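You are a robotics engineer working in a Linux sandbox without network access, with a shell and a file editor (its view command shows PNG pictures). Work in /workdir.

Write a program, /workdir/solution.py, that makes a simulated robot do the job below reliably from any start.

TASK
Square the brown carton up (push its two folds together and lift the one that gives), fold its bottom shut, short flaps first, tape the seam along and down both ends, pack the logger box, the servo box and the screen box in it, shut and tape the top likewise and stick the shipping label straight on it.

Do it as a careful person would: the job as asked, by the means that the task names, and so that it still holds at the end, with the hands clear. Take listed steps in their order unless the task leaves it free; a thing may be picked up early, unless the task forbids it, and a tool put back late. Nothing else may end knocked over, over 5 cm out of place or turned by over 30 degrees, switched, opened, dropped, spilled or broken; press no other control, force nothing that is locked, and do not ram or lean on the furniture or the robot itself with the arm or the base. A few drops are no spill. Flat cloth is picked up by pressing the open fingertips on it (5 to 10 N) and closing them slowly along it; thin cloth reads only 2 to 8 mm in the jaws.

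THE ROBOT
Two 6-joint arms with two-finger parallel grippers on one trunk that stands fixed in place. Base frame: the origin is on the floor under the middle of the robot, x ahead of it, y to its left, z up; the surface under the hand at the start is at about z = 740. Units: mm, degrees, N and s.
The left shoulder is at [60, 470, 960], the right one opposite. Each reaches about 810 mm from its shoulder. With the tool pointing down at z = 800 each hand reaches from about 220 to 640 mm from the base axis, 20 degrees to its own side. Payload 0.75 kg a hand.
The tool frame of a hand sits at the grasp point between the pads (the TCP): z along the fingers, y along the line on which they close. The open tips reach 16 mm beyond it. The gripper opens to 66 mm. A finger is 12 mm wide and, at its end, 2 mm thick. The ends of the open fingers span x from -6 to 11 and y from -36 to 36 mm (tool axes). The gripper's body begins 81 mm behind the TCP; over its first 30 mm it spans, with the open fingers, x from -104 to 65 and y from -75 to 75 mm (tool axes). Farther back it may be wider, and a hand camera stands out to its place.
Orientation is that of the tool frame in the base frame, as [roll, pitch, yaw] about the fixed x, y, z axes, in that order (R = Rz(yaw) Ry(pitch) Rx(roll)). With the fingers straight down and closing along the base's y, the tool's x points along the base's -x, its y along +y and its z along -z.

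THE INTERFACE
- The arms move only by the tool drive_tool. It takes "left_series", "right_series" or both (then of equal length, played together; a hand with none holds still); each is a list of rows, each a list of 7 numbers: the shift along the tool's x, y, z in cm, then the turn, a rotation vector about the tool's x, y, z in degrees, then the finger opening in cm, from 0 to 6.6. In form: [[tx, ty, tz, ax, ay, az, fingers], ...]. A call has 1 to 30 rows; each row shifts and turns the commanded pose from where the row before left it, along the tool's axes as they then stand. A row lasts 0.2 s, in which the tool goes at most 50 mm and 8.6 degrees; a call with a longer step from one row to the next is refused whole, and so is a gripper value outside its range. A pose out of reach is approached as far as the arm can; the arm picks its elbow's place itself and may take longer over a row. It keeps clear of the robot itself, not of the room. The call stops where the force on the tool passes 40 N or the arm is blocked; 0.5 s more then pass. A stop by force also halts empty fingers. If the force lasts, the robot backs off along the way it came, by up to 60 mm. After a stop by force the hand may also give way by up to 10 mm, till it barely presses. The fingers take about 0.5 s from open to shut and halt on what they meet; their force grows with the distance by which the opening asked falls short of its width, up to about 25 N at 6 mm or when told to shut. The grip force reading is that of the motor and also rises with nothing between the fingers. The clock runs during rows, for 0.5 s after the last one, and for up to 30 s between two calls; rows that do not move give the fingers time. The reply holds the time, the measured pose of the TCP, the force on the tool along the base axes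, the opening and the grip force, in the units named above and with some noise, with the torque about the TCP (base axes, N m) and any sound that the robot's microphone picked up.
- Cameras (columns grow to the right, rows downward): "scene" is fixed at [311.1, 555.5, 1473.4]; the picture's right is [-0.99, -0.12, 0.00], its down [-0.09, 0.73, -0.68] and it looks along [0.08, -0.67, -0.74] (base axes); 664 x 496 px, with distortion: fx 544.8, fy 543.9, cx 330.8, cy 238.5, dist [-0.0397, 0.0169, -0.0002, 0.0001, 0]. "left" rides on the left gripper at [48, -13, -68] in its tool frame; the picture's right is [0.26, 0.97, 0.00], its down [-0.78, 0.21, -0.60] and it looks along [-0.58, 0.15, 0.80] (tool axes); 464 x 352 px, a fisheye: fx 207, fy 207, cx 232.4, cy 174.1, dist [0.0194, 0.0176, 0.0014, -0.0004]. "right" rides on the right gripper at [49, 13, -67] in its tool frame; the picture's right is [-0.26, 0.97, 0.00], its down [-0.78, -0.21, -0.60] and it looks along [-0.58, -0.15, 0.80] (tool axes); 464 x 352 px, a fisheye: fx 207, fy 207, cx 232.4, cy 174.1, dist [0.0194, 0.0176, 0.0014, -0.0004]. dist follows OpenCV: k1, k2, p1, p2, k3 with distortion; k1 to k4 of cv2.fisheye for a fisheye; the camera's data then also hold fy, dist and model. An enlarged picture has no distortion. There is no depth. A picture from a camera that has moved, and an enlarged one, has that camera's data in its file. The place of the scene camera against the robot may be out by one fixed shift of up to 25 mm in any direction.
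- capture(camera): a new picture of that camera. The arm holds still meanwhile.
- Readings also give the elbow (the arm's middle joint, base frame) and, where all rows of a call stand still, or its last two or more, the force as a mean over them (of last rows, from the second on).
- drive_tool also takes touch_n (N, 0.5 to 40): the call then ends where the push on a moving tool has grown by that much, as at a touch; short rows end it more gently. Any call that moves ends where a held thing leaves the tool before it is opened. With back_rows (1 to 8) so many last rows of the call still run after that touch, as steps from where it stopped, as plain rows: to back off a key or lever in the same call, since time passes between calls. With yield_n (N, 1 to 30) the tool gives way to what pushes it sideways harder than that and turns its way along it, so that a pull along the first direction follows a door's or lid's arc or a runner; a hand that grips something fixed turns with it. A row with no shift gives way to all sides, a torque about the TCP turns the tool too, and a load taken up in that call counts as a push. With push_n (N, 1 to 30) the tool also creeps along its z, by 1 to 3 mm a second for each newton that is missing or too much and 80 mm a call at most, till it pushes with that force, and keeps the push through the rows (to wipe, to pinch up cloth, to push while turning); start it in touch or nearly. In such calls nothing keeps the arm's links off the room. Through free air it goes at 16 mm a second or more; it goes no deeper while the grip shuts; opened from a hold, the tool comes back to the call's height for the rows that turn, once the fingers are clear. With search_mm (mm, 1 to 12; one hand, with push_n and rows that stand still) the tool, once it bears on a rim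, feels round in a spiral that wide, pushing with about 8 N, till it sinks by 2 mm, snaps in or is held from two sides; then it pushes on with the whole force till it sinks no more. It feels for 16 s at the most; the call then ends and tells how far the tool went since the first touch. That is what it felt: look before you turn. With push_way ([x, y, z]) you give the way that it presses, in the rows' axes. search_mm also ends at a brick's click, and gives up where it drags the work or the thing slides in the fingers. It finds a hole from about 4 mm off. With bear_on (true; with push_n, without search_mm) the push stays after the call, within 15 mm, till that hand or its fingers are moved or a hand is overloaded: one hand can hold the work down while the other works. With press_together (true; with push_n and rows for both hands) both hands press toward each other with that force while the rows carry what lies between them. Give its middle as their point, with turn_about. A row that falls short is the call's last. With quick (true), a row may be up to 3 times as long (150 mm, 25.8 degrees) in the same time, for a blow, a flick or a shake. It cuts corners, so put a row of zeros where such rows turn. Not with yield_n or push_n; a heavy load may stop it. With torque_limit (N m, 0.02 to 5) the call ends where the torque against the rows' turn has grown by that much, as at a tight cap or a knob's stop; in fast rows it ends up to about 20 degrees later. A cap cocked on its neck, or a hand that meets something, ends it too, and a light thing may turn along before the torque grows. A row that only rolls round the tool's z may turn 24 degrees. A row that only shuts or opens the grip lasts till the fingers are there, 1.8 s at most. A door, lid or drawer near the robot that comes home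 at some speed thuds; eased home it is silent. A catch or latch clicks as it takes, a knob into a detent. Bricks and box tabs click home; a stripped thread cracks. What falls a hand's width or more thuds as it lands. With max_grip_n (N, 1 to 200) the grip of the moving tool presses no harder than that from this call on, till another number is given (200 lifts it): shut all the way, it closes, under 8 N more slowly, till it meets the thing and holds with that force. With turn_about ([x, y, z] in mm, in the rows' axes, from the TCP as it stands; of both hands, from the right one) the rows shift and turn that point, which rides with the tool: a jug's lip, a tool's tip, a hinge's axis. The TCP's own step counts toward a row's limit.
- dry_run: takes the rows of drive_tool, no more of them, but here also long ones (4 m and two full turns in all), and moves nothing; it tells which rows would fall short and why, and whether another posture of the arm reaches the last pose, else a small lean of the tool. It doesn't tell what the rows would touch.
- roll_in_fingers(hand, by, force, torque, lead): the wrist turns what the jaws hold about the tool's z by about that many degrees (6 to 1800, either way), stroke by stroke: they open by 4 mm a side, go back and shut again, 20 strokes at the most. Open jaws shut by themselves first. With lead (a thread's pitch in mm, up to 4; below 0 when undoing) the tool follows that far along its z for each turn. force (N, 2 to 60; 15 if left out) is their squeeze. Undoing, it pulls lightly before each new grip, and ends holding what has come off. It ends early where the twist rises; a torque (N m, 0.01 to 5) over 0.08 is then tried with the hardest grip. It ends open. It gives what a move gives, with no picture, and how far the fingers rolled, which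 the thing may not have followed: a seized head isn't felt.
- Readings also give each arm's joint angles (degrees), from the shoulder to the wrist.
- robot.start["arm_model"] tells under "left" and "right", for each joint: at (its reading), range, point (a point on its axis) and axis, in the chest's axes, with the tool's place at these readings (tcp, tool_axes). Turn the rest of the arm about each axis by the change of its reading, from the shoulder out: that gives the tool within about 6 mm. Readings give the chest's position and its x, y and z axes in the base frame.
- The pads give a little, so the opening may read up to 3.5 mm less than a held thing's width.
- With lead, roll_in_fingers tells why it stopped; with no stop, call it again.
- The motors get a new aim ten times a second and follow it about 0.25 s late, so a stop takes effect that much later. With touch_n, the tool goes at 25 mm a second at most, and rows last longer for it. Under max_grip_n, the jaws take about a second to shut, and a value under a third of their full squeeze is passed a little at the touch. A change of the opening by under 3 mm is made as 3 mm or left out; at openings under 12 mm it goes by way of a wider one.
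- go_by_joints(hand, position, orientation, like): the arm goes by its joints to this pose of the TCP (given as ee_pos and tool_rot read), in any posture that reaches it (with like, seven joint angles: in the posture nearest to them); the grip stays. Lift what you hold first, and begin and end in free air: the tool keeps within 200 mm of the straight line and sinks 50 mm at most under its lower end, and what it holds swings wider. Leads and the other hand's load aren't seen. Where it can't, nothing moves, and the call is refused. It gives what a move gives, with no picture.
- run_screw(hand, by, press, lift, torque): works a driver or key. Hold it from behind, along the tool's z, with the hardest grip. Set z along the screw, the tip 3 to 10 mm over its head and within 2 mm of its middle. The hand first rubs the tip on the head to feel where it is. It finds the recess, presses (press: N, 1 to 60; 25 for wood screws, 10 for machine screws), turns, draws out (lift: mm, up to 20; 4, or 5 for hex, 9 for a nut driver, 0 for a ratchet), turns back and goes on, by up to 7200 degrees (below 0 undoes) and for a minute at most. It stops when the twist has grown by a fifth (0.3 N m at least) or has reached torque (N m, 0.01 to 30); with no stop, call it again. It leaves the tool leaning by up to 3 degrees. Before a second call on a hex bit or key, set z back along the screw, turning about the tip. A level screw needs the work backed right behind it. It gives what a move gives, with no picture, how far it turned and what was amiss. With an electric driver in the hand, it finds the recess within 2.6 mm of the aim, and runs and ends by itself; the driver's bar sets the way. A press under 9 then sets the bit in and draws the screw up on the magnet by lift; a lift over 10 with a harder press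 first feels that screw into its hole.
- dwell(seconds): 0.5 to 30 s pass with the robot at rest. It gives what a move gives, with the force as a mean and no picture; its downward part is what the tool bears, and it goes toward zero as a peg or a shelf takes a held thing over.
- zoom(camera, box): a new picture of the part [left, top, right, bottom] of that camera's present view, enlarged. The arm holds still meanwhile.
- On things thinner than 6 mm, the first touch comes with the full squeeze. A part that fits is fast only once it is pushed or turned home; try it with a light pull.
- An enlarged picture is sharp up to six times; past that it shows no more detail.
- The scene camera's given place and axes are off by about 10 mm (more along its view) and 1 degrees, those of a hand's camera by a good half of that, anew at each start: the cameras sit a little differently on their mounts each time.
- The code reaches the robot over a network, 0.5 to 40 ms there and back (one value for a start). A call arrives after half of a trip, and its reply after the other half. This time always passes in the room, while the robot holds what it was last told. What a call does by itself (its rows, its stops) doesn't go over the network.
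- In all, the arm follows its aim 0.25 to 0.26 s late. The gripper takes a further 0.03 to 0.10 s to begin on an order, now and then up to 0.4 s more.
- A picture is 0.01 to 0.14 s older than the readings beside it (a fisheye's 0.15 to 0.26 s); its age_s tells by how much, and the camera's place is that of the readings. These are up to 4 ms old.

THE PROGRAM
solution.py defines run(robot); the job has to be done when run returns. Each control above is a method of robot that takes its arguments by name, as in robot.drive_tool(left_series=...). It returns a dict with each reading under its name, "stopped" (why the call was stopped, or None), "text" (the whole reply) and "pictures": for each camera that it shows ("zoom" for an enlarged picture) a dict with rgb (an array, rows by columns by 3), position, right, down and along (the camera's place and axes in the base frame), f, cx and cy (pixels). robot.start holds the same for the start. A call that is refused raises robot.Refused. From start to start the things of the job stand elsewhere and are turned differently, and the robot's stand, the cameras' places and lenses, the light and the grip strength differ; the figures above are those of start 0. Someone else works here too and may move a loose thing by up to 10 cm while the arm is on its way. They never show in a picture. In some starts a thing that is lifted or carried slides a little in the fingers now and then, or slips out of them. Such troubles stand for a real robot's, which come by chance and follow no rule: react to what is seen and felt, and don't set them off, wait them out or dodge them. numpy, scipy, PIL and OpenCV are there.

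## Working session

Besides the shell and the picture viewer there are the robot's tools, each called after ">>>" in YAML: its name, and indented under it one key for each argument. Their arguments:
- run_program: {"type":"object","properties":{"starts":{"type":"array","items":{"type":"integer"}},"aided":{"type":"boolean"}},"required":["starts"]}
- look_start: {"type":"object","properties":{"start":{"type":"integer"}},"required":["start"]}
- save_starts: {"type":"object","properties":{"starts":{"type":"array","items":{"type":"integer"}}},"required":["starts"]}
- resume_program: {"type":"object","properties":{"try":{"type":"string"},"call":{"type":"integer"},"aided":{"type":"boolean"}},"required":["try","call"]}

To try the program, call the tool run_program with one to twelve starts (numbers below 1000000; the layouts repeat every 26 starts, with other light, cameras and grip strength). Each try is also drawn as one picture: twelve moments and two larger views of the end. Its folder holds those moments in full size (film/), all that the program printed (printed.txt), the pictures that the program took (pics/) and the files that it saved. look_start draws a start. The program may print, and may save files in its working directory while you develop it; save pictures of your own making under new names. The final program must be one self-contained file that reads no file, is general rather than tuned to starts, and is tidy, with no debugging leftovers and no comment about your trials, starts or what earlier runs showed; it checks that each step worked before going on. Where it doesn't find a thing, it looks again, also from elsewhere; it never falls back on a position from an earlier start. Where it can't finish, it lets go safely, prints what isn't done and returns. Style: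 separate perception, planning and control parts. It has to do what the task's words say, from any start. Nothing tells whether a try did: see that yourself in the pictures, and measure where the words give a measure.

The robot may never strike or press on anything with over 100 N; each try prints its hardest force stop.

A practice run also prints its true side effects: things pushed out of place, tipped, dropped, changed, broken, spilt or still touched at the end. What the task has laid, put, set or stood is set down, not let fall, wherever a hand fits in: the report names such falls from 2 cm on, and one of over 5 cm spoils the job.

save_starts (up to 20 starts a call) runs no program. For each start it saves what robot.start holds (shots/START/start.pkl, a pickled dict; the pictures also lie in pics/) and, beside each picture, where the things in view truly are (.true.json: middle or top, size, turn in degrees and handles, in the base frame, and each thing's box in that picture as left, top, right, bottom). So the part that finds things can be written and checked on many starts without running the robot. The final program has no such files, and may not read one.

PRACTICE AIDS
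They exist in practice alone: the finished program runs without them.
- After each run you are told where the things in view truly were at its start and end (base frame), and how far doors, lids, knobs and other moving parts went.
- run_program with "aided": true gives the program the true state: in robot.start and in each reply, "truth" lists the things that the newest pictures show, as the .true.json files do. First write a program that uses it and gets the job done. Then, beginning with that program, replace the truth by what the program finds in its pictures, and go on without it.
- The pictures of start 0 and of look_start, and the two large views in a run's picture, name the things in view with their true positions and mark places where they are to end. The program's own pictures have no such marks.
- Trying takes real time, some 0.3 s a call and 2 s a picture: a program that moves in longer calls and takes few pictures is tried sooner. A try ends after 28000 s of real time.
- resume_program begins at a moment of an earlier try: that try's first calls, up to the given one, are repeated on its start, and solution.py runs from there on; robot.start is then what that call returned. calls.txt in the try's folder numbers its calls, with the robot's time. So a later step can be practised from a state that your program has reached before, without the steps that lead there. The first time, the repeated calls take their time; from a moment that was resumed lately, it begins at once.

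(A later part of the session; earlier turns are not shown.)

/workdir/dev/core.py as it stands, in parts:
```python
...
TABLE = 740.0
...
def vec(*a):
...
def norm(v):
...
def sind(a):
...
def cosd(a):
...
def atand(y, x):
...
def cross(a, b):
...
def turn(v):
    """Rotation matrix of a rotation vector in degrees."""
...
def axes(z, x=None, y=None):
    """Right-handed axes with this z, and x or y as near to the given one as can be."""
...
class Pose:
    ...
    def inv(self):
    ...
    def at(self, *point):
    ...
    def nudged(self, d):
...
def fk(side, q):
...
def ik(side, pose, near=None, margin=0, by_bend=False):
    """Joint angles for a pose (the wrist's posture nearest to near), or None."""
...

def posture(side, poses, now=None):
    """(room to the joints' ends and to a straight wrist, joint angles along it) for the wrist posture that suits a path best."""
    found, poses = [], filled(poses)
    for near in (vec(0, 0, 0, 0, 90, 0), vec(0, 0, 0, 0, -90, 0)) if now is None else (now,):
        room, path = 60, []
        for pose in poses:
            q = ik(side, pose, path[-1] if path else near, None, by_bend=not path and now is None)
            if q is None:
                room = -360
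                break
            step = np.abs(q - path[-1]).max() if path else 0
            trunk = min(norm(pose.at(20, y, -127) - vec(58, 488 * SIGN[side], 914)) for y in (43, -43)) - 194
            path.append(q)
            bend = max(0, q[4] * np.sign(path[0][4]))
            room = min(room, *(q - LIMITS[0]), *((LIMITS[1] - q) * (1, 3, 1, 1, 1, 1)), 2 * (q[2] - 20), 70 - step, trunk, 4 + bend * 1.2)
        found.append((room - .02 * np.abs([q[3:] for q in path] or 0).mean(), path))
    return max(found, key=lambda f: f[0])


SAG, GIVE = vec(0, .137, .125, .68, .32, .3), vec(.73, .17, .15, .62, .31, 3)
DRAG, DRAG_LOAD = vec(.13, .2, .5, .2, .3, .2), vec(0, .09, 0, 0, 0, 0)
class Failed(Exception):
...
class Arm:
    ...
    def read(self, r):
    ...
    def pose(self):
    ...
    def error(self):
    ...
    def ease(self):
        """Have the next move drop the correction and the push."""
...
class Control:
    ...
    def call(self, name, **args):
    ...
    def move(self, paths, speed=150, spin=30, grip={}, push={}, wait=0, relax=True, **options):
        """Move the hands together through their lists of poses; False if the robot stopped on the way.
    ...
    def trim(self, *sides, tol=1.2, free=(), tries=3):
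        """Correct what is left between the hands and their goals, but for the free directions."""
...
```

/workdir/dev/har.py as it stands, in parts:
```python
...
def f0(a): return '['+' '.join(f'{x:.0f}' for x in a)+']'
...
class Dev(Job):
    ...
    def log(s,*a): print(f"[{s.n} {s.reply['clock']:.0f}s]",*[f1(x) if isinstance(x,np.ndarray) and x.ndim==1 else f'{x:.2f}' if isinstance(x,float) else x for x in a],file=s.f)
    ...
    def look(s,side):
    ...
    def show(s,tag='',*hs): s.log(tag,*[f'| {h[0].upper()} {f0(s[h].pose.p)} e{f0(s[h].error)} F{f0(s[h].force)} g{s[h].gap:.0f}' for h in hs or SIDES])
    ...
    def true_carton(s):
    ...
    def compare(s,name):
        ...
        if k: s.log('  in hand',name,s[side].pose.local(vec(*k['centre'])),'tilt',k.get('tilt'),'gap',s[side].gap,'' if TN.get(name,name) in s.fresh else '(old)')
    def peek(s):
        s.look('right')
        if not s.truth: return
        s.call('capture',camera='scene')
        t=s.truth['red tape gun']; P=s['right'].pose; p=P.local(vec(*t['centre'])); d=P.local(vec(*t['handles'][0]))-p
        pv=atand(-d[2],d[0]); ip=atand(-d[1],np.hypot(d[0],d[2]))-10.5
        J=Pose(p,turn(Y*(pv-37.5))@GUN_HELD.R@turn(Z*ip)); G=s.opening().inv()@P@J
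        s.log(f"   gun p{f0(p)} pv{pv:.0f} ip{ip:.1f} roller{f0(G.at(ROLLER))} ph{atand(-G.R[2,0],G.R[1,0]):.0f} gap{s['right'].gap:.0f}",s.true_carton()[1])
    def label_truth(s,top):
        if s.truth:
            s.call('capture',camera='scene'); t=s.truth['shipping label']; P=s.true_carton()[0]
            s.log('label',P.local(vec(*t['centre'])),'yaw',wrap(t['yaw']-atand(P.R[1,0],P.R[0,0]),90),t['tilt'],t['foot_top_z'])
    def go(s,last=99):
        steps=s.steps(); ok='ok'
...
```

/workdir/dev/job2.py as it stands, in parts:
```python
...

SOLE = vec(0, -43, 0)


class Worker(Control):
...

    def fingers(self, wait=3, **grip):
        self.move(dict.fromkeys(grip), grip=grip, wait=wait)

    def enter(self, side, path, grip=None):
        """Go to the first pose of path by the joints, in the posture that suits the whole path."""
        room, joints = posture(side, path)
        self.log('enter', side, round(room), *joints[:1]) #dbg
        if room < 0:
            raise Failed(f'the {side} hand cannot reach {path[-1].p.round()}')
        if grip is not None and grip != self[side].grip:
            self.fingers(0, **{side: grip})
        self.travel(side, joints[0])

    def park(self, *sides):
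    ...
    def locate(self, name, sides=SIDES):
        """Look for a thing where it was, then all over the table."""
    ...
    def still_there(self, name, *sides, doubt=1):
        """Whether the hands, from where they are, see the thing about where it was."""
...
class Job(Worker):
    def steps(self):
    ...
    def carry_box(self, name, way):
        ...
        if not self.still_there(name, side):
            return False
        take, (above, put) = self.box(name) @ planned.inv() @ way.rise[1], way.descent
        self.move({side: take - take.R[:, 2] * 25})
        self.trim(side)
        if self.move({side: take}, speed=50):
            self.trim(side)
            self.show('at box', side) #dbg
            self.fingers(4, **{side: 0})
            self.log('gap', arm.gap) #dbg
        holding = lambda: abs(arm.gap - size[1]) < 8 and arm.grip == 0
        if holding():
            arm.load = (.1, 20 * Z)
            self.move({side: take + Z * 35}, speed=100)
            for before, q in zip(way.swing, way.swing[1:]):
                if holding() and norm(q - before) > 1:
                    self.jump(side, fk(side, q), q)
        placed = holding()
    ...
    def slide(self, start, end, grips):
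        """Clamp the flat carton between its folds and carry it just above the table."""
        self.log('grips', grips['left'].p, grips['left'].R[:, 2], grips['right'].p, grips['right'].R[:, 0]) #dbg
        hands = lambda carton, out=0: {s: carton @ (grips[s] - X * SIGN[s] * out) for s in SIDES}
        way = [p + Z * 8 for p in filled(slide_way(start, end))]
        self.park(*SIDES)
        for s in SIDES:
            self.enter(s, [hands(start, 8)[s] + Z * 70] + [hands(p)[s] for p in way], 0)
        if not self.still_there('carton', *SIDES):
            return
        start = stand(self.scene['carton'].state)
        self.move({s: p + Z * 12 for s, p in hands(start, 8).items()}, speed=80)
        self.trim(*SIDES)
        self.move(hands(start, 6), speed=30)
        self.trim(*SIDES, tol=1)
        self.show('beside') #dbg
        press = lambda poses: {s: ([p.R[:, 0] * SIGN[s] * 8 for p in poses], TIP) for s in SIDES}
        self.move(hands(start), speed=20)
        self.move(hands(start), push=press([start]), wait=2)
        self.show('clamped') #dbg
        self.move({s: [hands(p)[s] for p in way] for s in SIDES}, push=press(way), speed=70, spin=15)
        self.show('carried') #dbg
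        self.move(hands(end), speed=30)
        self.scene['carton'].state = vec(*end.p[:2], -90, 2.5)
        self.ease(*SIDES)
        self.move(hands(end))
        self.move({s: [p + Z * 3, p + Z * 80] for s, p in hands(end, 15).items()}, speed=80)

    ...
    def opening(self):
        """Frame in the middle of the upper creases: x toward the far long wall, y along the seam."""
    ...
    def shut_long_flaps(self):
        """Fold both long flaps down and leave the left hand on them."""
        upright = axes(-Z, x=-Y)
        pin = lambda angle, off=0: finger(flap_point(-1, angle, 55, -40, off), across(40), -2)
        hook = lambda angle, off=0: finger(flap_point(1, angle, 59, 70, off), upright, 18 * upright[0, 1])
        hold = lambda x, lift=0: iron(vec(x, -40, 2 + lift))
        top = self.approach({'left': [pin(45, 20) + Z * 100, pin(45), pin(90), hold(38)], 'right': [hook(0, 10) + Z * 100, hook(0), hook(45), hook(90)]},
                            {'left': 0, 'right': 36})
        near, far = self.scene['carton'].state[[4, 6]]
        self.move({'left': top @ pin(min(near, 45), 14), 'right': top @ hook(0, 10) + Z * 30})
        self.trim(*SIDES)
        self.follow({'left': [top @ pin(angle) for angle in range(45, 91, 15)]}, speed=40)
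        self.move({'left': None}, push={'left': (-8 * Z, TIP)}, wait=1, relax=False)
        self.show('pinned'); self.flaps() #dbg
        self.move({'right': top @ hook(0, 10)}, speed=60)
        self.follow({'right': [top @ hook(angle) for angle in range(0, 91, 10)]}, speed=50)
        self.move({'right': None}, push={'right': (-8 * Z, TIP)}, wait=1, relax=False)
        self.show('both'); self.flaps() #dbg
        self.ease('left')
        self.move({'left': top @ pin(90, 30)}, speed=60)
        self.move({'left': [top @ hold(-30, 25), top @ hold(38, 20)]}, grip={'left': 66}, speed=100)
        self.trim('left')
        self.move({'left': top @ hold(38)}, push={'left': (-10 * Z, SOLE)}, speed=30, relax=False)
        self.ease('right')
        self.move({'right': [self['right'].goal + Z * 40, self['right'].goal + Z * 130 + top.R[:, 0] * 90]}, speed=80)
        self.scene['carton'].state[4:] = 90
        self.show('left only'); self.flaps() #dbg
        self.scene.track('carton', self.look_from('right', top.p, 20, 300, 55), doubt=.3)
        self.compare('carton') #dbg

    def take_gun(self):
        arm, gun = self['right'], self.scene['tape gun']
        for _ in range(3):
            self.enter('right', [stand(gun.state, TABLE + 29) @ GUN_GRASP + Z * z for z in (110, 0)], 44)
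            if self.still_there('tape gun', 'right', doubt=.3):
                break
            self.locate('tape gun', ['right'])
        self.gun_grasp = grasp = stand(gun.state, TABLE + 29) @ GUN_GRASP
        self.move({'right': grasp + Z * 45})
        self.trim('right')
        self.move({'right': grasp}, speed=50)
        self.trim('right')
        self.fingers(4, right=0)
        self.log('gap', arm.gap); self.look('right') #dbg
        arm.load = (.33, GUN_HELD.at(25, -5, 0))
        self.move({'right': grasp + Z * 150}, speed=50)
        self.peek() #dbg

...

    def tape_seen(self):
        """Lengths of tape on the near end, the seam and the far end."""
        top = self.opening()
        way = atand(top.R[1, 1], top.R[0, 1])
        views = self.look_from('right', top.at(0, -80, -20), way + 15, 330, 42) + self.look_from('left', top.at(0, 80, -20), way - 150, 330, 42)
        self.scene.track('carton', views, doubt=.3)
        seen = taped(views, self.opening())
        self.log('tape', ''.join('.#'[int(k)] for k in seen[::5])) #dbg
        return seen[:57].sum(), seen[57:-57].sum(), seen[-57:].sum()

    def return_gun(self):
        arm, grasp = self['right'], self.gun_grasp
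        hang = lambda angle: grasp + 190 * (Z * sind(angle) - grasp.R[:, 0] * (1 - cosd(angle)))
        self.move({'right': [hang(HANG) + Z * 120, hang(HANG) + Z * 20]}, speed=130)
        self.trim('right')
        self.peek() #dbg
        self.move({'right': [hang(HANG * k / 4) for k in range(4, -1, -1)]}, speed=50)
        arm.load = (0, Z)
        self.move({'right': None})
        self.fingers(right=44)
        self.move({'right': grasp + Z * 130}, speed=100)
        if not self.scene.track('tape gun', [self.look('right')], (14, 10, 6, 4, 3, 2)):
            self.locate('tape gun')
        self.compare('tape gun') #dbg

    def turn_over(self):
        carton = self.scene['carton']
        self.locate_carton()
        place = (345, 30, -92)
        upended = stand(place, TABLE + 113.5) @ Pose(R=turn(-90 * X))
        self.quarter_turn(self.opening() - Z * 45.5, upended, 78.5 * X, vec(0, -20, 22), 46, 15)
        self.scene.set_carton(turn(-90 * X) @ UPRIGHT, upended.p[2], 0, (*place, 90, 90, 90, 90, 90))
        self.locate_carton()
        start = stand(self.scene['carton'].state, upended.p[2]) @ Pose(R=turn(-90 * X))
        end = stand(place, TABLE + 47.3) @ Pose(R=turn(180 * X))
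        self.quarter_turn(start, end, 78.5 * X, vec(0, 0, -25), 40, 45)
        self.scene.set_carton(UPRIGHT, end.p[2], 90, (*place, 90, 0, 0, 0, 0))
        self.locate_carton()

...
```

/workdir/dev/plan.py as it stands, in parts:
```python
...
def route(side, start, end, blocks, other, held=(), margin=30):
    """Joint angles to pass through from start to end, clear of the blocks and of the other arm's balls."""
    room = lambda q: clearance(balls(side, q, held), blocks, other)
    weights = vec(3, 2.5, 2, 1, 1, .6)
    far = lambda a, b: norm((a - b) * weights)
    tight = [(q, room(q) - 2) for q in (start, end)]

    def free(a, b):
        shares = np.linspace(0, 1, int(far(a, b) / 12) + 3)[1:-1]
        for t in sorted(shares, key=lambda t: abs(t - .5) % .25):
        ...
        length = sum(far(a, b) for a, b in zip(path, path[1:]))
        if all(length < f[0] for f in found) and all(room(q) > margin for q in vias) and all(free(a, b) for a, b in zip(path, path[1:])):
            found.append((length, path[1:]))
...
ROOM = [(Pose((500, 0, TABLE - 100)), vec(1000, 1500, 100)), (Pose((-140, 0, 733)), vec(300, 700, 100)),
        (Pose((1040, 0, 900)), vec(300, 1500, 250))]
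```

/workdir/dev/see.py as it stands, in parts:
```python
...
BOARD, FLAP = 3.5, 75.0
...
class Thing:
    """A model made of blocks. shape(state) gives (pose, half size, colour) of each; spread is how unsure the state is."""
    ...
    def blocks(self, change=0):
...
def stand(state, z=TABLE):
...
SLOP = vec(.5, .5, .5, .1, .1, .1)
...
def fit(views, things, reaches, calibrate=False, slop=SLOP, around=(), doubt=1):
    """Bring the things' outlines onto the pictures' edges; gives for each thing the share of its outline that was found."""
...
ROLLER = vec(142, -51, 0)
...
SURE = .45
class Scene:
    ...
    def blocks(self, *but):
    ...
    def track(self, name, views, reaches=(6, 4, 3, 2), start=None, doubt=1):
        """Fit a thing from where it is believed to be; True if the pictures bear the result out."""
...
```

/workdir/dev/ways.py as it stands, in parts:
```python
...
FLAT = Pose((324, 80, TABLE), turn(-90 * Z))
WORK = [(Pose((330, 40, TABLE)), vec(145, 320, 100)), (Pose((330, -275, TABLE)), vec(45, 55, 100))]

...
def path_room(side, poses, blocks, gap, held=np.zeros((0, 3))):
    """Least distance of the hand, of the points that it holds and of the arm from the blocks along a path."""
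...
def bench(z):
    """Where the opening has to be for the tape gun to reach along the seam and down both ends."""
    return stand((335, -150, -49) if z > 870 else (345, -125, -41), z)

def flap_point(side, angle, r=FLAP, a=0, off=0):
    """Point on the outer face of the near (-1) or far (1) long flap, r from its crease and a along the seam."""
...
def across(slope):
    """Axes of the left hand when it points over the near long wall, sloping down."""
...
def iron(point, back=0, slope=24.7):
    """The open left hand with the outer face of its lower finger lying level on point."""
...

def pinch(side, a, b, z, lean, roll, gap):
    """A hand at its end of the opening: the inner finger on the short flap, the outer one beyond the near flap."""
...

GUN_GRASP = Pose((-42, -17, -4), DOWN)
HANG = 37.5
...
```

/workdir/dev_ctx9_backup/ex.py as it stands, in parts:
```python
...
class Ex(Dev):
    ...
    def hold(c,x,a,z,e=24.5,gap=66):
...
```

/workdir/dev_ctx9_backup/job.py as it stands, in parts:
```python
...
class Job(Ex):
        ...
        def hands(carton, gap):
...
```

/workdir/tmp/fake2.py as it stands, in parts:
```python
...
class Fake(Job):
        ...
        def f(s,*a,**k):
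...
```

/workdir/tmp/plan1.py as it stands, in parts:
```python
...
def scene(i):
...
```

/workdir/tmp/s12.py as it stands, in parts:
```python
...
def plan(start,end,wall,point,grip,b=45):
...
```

```bash
cd /workdir; python - <<'E'
p='dev/core.py'; s=open(p).read()
s=s.replace("def posture(side, poses, now=None):","def posture(side, poses, now=None, bends=(90, -90)):")
s=s.replace("for near in (vec(0, 0, 0, 0, 90, 0), vec(0, 0, 0, 0, -90, 0)) if now is None else (now,):","for near in [vec(0, 0, 0, 0, bend, 0) for bend in bends] if now is None else [now]:")
s=s.replace("SAG, GIVE = vec(0, .137, .125, .68, .32, .3), vec(.73, .17, .15, .62, .31, 3)","SAG, GIVE = vec(0, .137, .125, .68, .32, 5.5), vec(.73, .17, .15, .62, .31, 5.5)")
open(p,'w').write(s)
p='dev/plan.py'; s=open(p).read()
s=s.replace("        if all(length < f[0] for f in found) and all(room(q) > margin for q in vias) and","        if all(length < f[0] for f in found) and all(map(usable, vias)) and")
s=s.replace("    tight = [(q, room(q) - 2)","    usable = lambda q: room(q) > margin and ik(side, fk(side, q), q) is not None and norm(ik(side, fk(side, q), q) - q) < 1\n    tight = [(q, room(q) - 2)")
open(p,'w').write(s)

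p='dev/ways.py'; s=open(p).read()
s=s.replace("stand((335, -150, -49) if z > 870 else (345, -125, -41), z)","stand((350, -55, -102) if z > 870 else (385, -35, -104), z)")
s=s.replace("WORK = [(Pose((330, 40, TABLE)), vec(145, 320, 100))","WORK = [(Pose((335, 40, TABLE)), vec(150, 320, 100))")
s=s[:s.index("GUN_GRASP = ")]+'''def gun_grasp(tilt, skew=0):
    """The right hand on the tape gun's handle, with its camera toward the roll."""
    return Pose((-42, -17, -4), turn((X + Z) * skew) @ axes(X * sind(tilt) - Z * cosd(tilt), y=-Y))


def plan_gun(gun, blocks):
    """(tilt, skew) of the best grasp; once lifted, the gun swings in the fingers till its handle lies between their roots."""
    def merit(way):
        path = [gun @ gun_grasp(*way) + Z * z for z in (200, 0)]
        return min(14, posture('right', path, bends=[90])[0], 1.5 * path_room('right', path, blocks, 44)) + way[0] / 8 - abs(way[1]) / 3
    return max(product((43, 34, 24, 14), (0, 4, -4, 8, -8)), key=merit)


def rolling(a, z, pitch):
    """Pose of the gun over the opening, with its roller a along the seam and at height z."""
    x, y = Y * cosd(pitch) - Z * sind(pitch), Y * sind(pitch) + Z * cosd(pitch)
    R = np.c_[x, y, cross(x, y)]
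    return Pose(vec(0, a, z) - R @ ROLLER, R)
'''
s=s.replace('''def pinch(side, a''','''RAIL = vec(0, -75, -71)


def weight(x, a, z=0):
    """The open left hand across the shut flaps: the end of its rail bears on the near one at x, its lower finger keeps the far one down."""
    return Pose(vec(x, a, z + BOARD / 2) - across(23) @ RAIL, across(23))


def pinch(side, a''')
open(p,'w').write(s)

p='dev/job2.py'; s=open(p).read()
s=s.replace('''    def enter(self, side, path, grip=None):
        """Go to the first pose of path by the joints, in the posture that suits the whole path."""
        room, joints = posture(side, path)''','''    def enter(self, side, path, grip=None, **choice):
        """Go to the first pose of path by the joints, in the posture that suits the whole path."""
        room, joints = posture(side, path, **choice)''')
s=s.replace("        hold = lambda x, lift=0: iron(vec(x, -40, 2 + lift))\n","").replace("pin(90), hold(38)]","pin(90), weight(-45, -50)]")
s=s.replace("flap_point(1, angle, 59, 70, off)","flap_point(1, angle, 59, 80, off)").replace("flap_point(-1, angle, 55, -40, off)","flap_point(-1, angle, 55, -50, off)")
s=s.replace('''        self.move({'left': [top @ hold(-30, 25), top @ hold(38, 20)]}, grip={'left': 66}, speed=100)
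        self.trim('left')
        self.move({'left': top @ hold(38)}, push={'left': (-10 * Z, SOLE)}, speed=30, relax=False)
''','''        self.move({'left': top @ weight(-120, -50, 25)}, grip={'left': 66}, speed=100)
        self.weigh_down(top, -50)
''')
a=s.index("    def take_gun(self):"); b=s.index("    def tape_seen(self):")
s=s[:a]+'''    def weigh_down(self, top, a):
        self.move({'left': top @ weight(-45, a, 15)}, speed=100)
        self.trim('left')
        self.move({'left': top @ weight(-45, a)}, speed=30, relax=False)
        self.move({'left': None}, push={'left': (-20 * Z, RAIL)}, wait=1, relax=False)

    def gun_place(self):
        return stand(self.scene['tape gun'].state, TABLE + 29)

    def take_gun(self):
        arm = self['right']
        for _ in range(3):
            tilt, skew = plan_gun(self.gun_place(), [*ROOM, *self.scene.blocks('tape gun')])
            self.log('gun grasp', tilt, skew) #dbg
            self.enter('right', [self.gun_place() @ gun_grasp(tilt, skew) + Z * z for z in (110, 0)], 44, bends=[90])
            if self.still_there('tape gun', 'right', doubt=.3):
                break
            self.locate('tape gun', ['right'])
        self.gun_grasp = grasp = self.gun_place() @ gun_grasp(tilt, skew)
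        self.move({'right': grasp + Z * 45})
        self.trim('right')
        self.move({'right': grasp}, speed=50)
        self.trim('right')
        self.fingers(8, most=14, right=0)
        self.show('gripped', 'right'); self.log(arm.squeeze) #dbg
        self.gun, self.swing = gun_grasp(54).inv(), 54 - tilt
        arm.load = (.33, self.gun.at(25, -5, 0))
        self.move({'right': [self.hanging(self.swing), self.hanging(self.swing) + Z * 15]}, speed=40)
        self.fingers(3, most=200, right=0)
        self.log(arm.squeeze) #dbg
        self.move({'right': grasp + Z * 200}, speed=100)
        self.see_gun()

    def hanging(self, angle):
        """The hand over the gun's place when the gun, with its nose on the table, has swung by that angle."""
        return self.gun_grasp + 190 * (Z * sind(angle) + self.gun_place().R[:, 0] * (1 - cosd(angle)))

    def see_gun(self):
        """Measure how the gun sits in the fingers."""
        arm, view = self['right'], self.look('right')
        gun = Thing(partial(held_gun_shape, view.tool, self.gun), np.zeros(6), (6, 1, 6, 3, 10, 5))
        share = fit([view], [gun], (40, 30, 20, 12, 8, 5, 3, 2), slop=SLOP / 100)[0]
        self.log('  gun', gun.state, 'share', share, 'gap', arm.gap) #dbg
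        if share < SURE or not 18 < arm.gap < 28:
            raise Failed('the tape gun is not in the hand')
        self.gun = Pose().nudged(gun.state) @ self.gun
        self.held['right'] = [(*self.gun.at(point), radius) for point, radius in (((38, 9, 0), 60), (ROLLER, 28), ((-135, -17, 0), 25))]
        self.peek() #dbg

    def roll(self, top, *steps, force=0 * Z, speed=50):
        """Lead the gun's roller through (along, height, pitch), pressing with a force given in the opening's axes."""
        arm = self['right']
        if not self.move({'right': [top @ rolling(*step) @ self.gun.inv() for step in steps]},
                         push={'right': (top.R @ force, self.gun.at(ROLLER))}, speed=speed, relax=not force.any()):
            raise Failed('the tape gun is stopped')
        self.log('roll', vec(*steps[-1]), force, 'e', arm.error[:3] @ top.R, arm.error[3:] @ top.R, 'F', arm.force @ top.R, 'M', arm.moment @ arm.pose.R * 10, 'gap', arm.gap) #dbg

    def hover(self, top, *step):
        """Bring the roller exactly to a place in free air."""
        self.see_gun()
        self.roll(top, step)
        self.trim('right')

    def press_wall(self, top, a, z, pitch):
        """Press the roller on an end wall, as hard as the fingers bear; the wrist's torque tells the force."""
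        arm, inward, push = self['right'], -np.sign(a) * Y, WALL_FORCE
        twist = lambda: arm.moment @ arm.pose.R[:, 2] * 1000 / self.gun.at(ROLLER)[0]
        free = twist()
        self.roll(top, (a, z, pitch), speed=30)
        for _ in range(4):
            self.roll(top, (a, z, pitch), (a, z, pitch), force=inward * push)
            missing = WALL_FORCE - abs(twist() - free)
            self.log('missing', missing) #dbg
            if missing < .7 or arm.gap > 24:
                break
            push += min(missing, 3)
        return inward * push

    def tape(self):
        """Roll tape up the far end, along the seam and down the near end, while the left hand keeps the carton down."""
        left, right, top = self['left'], self['right'], self.opening()
        way = [(150, 70, 80), (138, -LEG, 84), (-110, 15, 79), (-130, -LEG, 32)]
        self.enter('right', [top @ rolling(*step) @ self.gun.inv() for step in way], bends=[90])
        self.roll(top, (145, 10, 84), way[1], speed=100)
        self.hover(top, 132, -LEG, 84)
        force = self.press_wall(top, 125, -LEG, 84)
        self.roll(top, (125, -3, 84), force=force)
        self.peek() #dbg
        self.roll(top, (128, -3, 84), (128, -3, 84), (128, 18, 79))
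        self.hover(top, 108, 18, 79)
        self.roll(top, (108, 13.3, 79), (108, 13.3, 79), force=-16 * Z, speed=20)
        self.roll(top, (45, 13.3, 79), force=-16 * Z)
        self.peek(); self.zoom() #dbg
        left.ease()
        self.move({'left': top @ weight(-45, -50, 25)}, speed=50)
        self.show('left off') #dbg
        self.move({'left': [top @ weight(-165, -50, 30), top @ weight(-165, 40, 30)]}, speed=120)
        self.roll(top, (-104, 13.3, 79), force=-16 * Z)
        self.weigh_down(top, 40)
        self.peek() #dbg
        self.roll(top, (-104, 18, 79), (-104, 18, 79), (-132, 16, 55), (-134, 5, 32))
        self.hover(top, -132, -5, 32)
        force = self.press_wall(top, -125, -5, 32)
        self.roll(top, (-125, -LEG, 32), force=force)
        self.peek() #dbg
        for pitch in (46, 52, 58, 64):
            self.roll(top, (-125, -LEG, pitch), force=force * .7)
            if 'snap' in self.reply['text']:
                break
        self.roll(top, (-128, -LEG, 50), (-145, -LEG + 5, 48), (-150, 70, 55), speed=100)
        left.ease()
        self.move({'left': top @ weight(-45, 40, 70)}, speed=100)
        self.show('left off'); self.zoom() #dbg
        self.park('left')

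'''+s[b:]
a=s.index("    def return_gun(self):"); b=s.index("    def turn_over(self):")
s=s[:a]+'''    def return_gun(self):
        arm, grasp = self['right'], self.gun_grasp
        self.enter('right', [grasp + Z * 220, grasp], bends=[90])
        self.move({'right': self.hanging(self.swing) + Z * 15}, speed=100)
        self.trim('right')
        self.move({'right': [self.hanging(self.swing * k / 2) for k in (2, 1, 0)]}, speed=40)
        arm.load, self.held['right'] = (0, Z), ()
        self.move({'right': None})
        self.fingers(right=44)
        self.move({'right': grasp + Z * 130}, speed=100)
        if not self.scene.track('tape gun', [self.look('right')], (14, 10, 6, 4, 3, 2)):
            self.locate('tape gun')
        self.compare('tape gun') #dbg

'''+s[b:]
s=s.replace('''    def fingers(self, wait=3, **grip):
        self.move(dict.fromkeys(grip), grip=grip, wait=wait)''','''    def fingers(self, wait=3, most=200, **grip):
        self.move(dict.fromkeys(grip), grip=grip, wait=wait, max_grip_n=most)''')
s=s.replace("SOLE = vec(0, -43, 0)","SOLE = vec(0, -43, 0)\nLEG, WALL_FORCE = 52, 6.5")
s=s.replace("            self.fingers(4, **{side: 0})\n            self.log('gap', arm.gap)","            self.fingers(7, 12, **{side: 0})\n            self.log('gap', arm.gap, arm.squeeze)")
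s=s.replace("        self.move(hands(end), speed=30)\n        self.scene['carton'].state = vec(*end.p[:2], -90, 2.5)","        end += Z * 3\n        self.move(hands(end), speed=30)\n        self.scene['carton'].state = vec(*end.p[:2], -90, 2.5)")
open(p,'w').write(s)

p='dev/har.py'; s=open(p).read()
a=s.index("    def peek(s):"); b=s.index("    def label_truth")
s=s[:a]+'''    def peek(s):
        if not s.truth: return
        v=s.look('right'); t=Thing(partial(held_gun_shape,v.tool,s.gun),np.zeros(6),(6,2,6,3,10,8)); fit([v],[t],(40,30,20,12,8,5,3,2),slop=SLOP/100)
        s.call('capture',camera='scene')
        J=Pose().nudged(t.state)@s.gun; G=s.opening().inv()@s['right'].pose@J; h=J.R[:,0]
        s.log(f"   gun d{f0(t.state)} pv{atand(h[2],h[0]):.0f} roller{f0(G.at(ROLLER))} ph{atand(-G.R[2,0],G.R[1,0]):.0f} axis{f0(np.degrees(G.R[1:,2]))}",s.true_carton()[1])
    def zoom(s):
        if not s.truth: return
        p=s.call('capture',camera='scene')['pictures']['scene']
        q=np.c_[p['right'],p['down'],p['along']].T@(s.opening().p-p['position']); u,v=q[:2]/q[2]*p['f']+(p['cx'],p['cy'])
        try: s.call('zoom',camera='scene',box=[max(0,int(u-110)),max(0,int(v-85)),min(660,int(u+110)),min(490,int(v+80))])
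        except Failed: pass
'''+s[b:]
open(p,'w').write(s)
E
cat tmp/fake2.py
```

```text
"""ideal robot: geometry check of the whole job on the layouts"""
import sys,pickle; sys.path.insert(0,'/workdir/tmp')
from plan1 import *
class R:
    class Refused(Exception): pass
class Fake(Job):
    def __init__(s,i):
        r=R(); r.start=pickle.load(open(f'/workdir/shots/{i}/start.pkl','rb')); super().__init__(r); s.scene=scene(i); s.rec={}; s.skip=set()
        s.scene.bare=lambda p: not((p[:,0]>465)&(p[:,1]>255)&(p[:,1]<475)).any(); s.scene.track=lambda *a,**k:True
        s.reply={'text':'snap'}; s.tag=''; s.n=0
        for h in SIDES: s[h].q=ik(h,Pose((300, SIGN[h] * 400, 1000), DOWN), NATURAL); s[h].settle(); s[h].force=np.zeros(3)
    def log(s,*a): pass
    show=flaps=compare=in_hand=peek=label_truth=keep=save=log
    def look(s,h): return None
    def call(s,*a,**k): pass
    def still_there(s,*a,**k): return True
    def tape_seen(s): super_=s.look_from('right', s.opening().at(0, -80, -20), 60, 330, 42); return 50,227,50
    def note(s,what,v,lim):
        k=(s.tag,what)
        if v<lim: s.rec[k]=min(v,s.rec.get(k,99))
        if v<lim and os.environ.get('V','?') in s.tag+'/'+what: print(s.tag,what,round(v),f0(s.g.p),f1(s.g.R[:,2]),f1(s.g.R[:,0]),f0(s.qq))
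    def check(s,h,goal,q,by):
        s.g,s.qq=goal,q; a=s[h]; pts=np.vstack([hand_points(goal,a.grip),balls(h,q)[len(HAND_BALLS)-1:]])
        if a.load[0]>.3:
            G=goal@GUN_HELD; pts=np.vstack([pts,np.c_[G.at(np.array([(38+30*cosd(t),7.5+30*sind(t),0) for t in range(0,360,45)]+[ROLLER-X*10])),np.full(9,27)]])
        for n,t in s.scene.things.items():
            if n in s.scene.known and n!='carton' and n not in s.skip: s.note(h[0]+':'+n[:3],clearance(pts,[b[:2] for b in t.shape(t.state)]),12)
        s.note(h[0]+':base',clearance(pts,ROOM[1:]),10)
        s.note(h[0]+':wall',clearance(pts,[(Pose((0,s.scene['tape gun'].state[1]-190-300,1000)),vec(1500,300,1000))]),15)
        s.note(h[0]+':joint',min(*(q-LIMITS[0]),*((LIMITS[1]-q)*(1,3,1,1,1,1)),2*(q[2]-20)),12)
        if not by: s.note(h[0]+':sing',abs(q[4]),12)
        s.note(h[0]+':body',norm(goal.at(20,43,-127)-vec(58,488*SIGN[h],914))-194,10)
    def jump(s,h,goal,near=None):
        a=s[h]; a.q=ik(h,goal,near); a.settle(); s.check(h,goal,a.q,1); return True
    def play(s,plan,options):
        for h,rows in plan.items():
            a=s[h]
            for r in rows[1::2]: s.check(h,r[0],r[1],0)
            a.goal,a.aim,a.lead,a.sent=rows[-1]; a.q=ik(h,a.goal,a.aim,None); a.gap=50 if a.grip==0 else a.grip
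        return True
    def watch_carton(s,*a):
        c=s.scene['carton']; target = c.blocks()[0].mean(0)
        s.note('views',sum(len(s.look_from(h,target,-SIGN[h]*65,380,45)) for h in SIDES),2); return True
for n,skip in dict(carry_box=0,push_box=0,take_gun='tape gun',tape='tape gun',return_gun='tape gun',take_label='label',stick_label='label',slide='',push_folds='',quarter_turn='',fold_flaps='',carry='',shut_long_flaps='',shove='').items():
    def mk(n,skip):
        def f(s,*a,**k):
            old=s.tag; s.skip={skip if skip!=0 else a[0]}; s.tag=f'{s.at}{n}'; r=getattr(Job,n)(s,*a,**k); s.tag=old; return r
        return f
    setattr(Fake,n,mk(n,skip))
for i in map(int,sys.argv[1:]) if sys.argv[1:] else range(26):
    d=Fake(i); msg=''
    for d.at,(n,f) in enumerate(d.steps()):
        if d.at==0: continue
        d.tag=str(d.at)
        try: f()
        except Failed as e: msg=f'FAILED {n}: {e}'; 'V' in os.environ and traceback.print_exc(); break
    print(i,*[f'{t}/{w}={v:.0f}' for (t,w),v in d.rec.items()],msg,flush=True)
```

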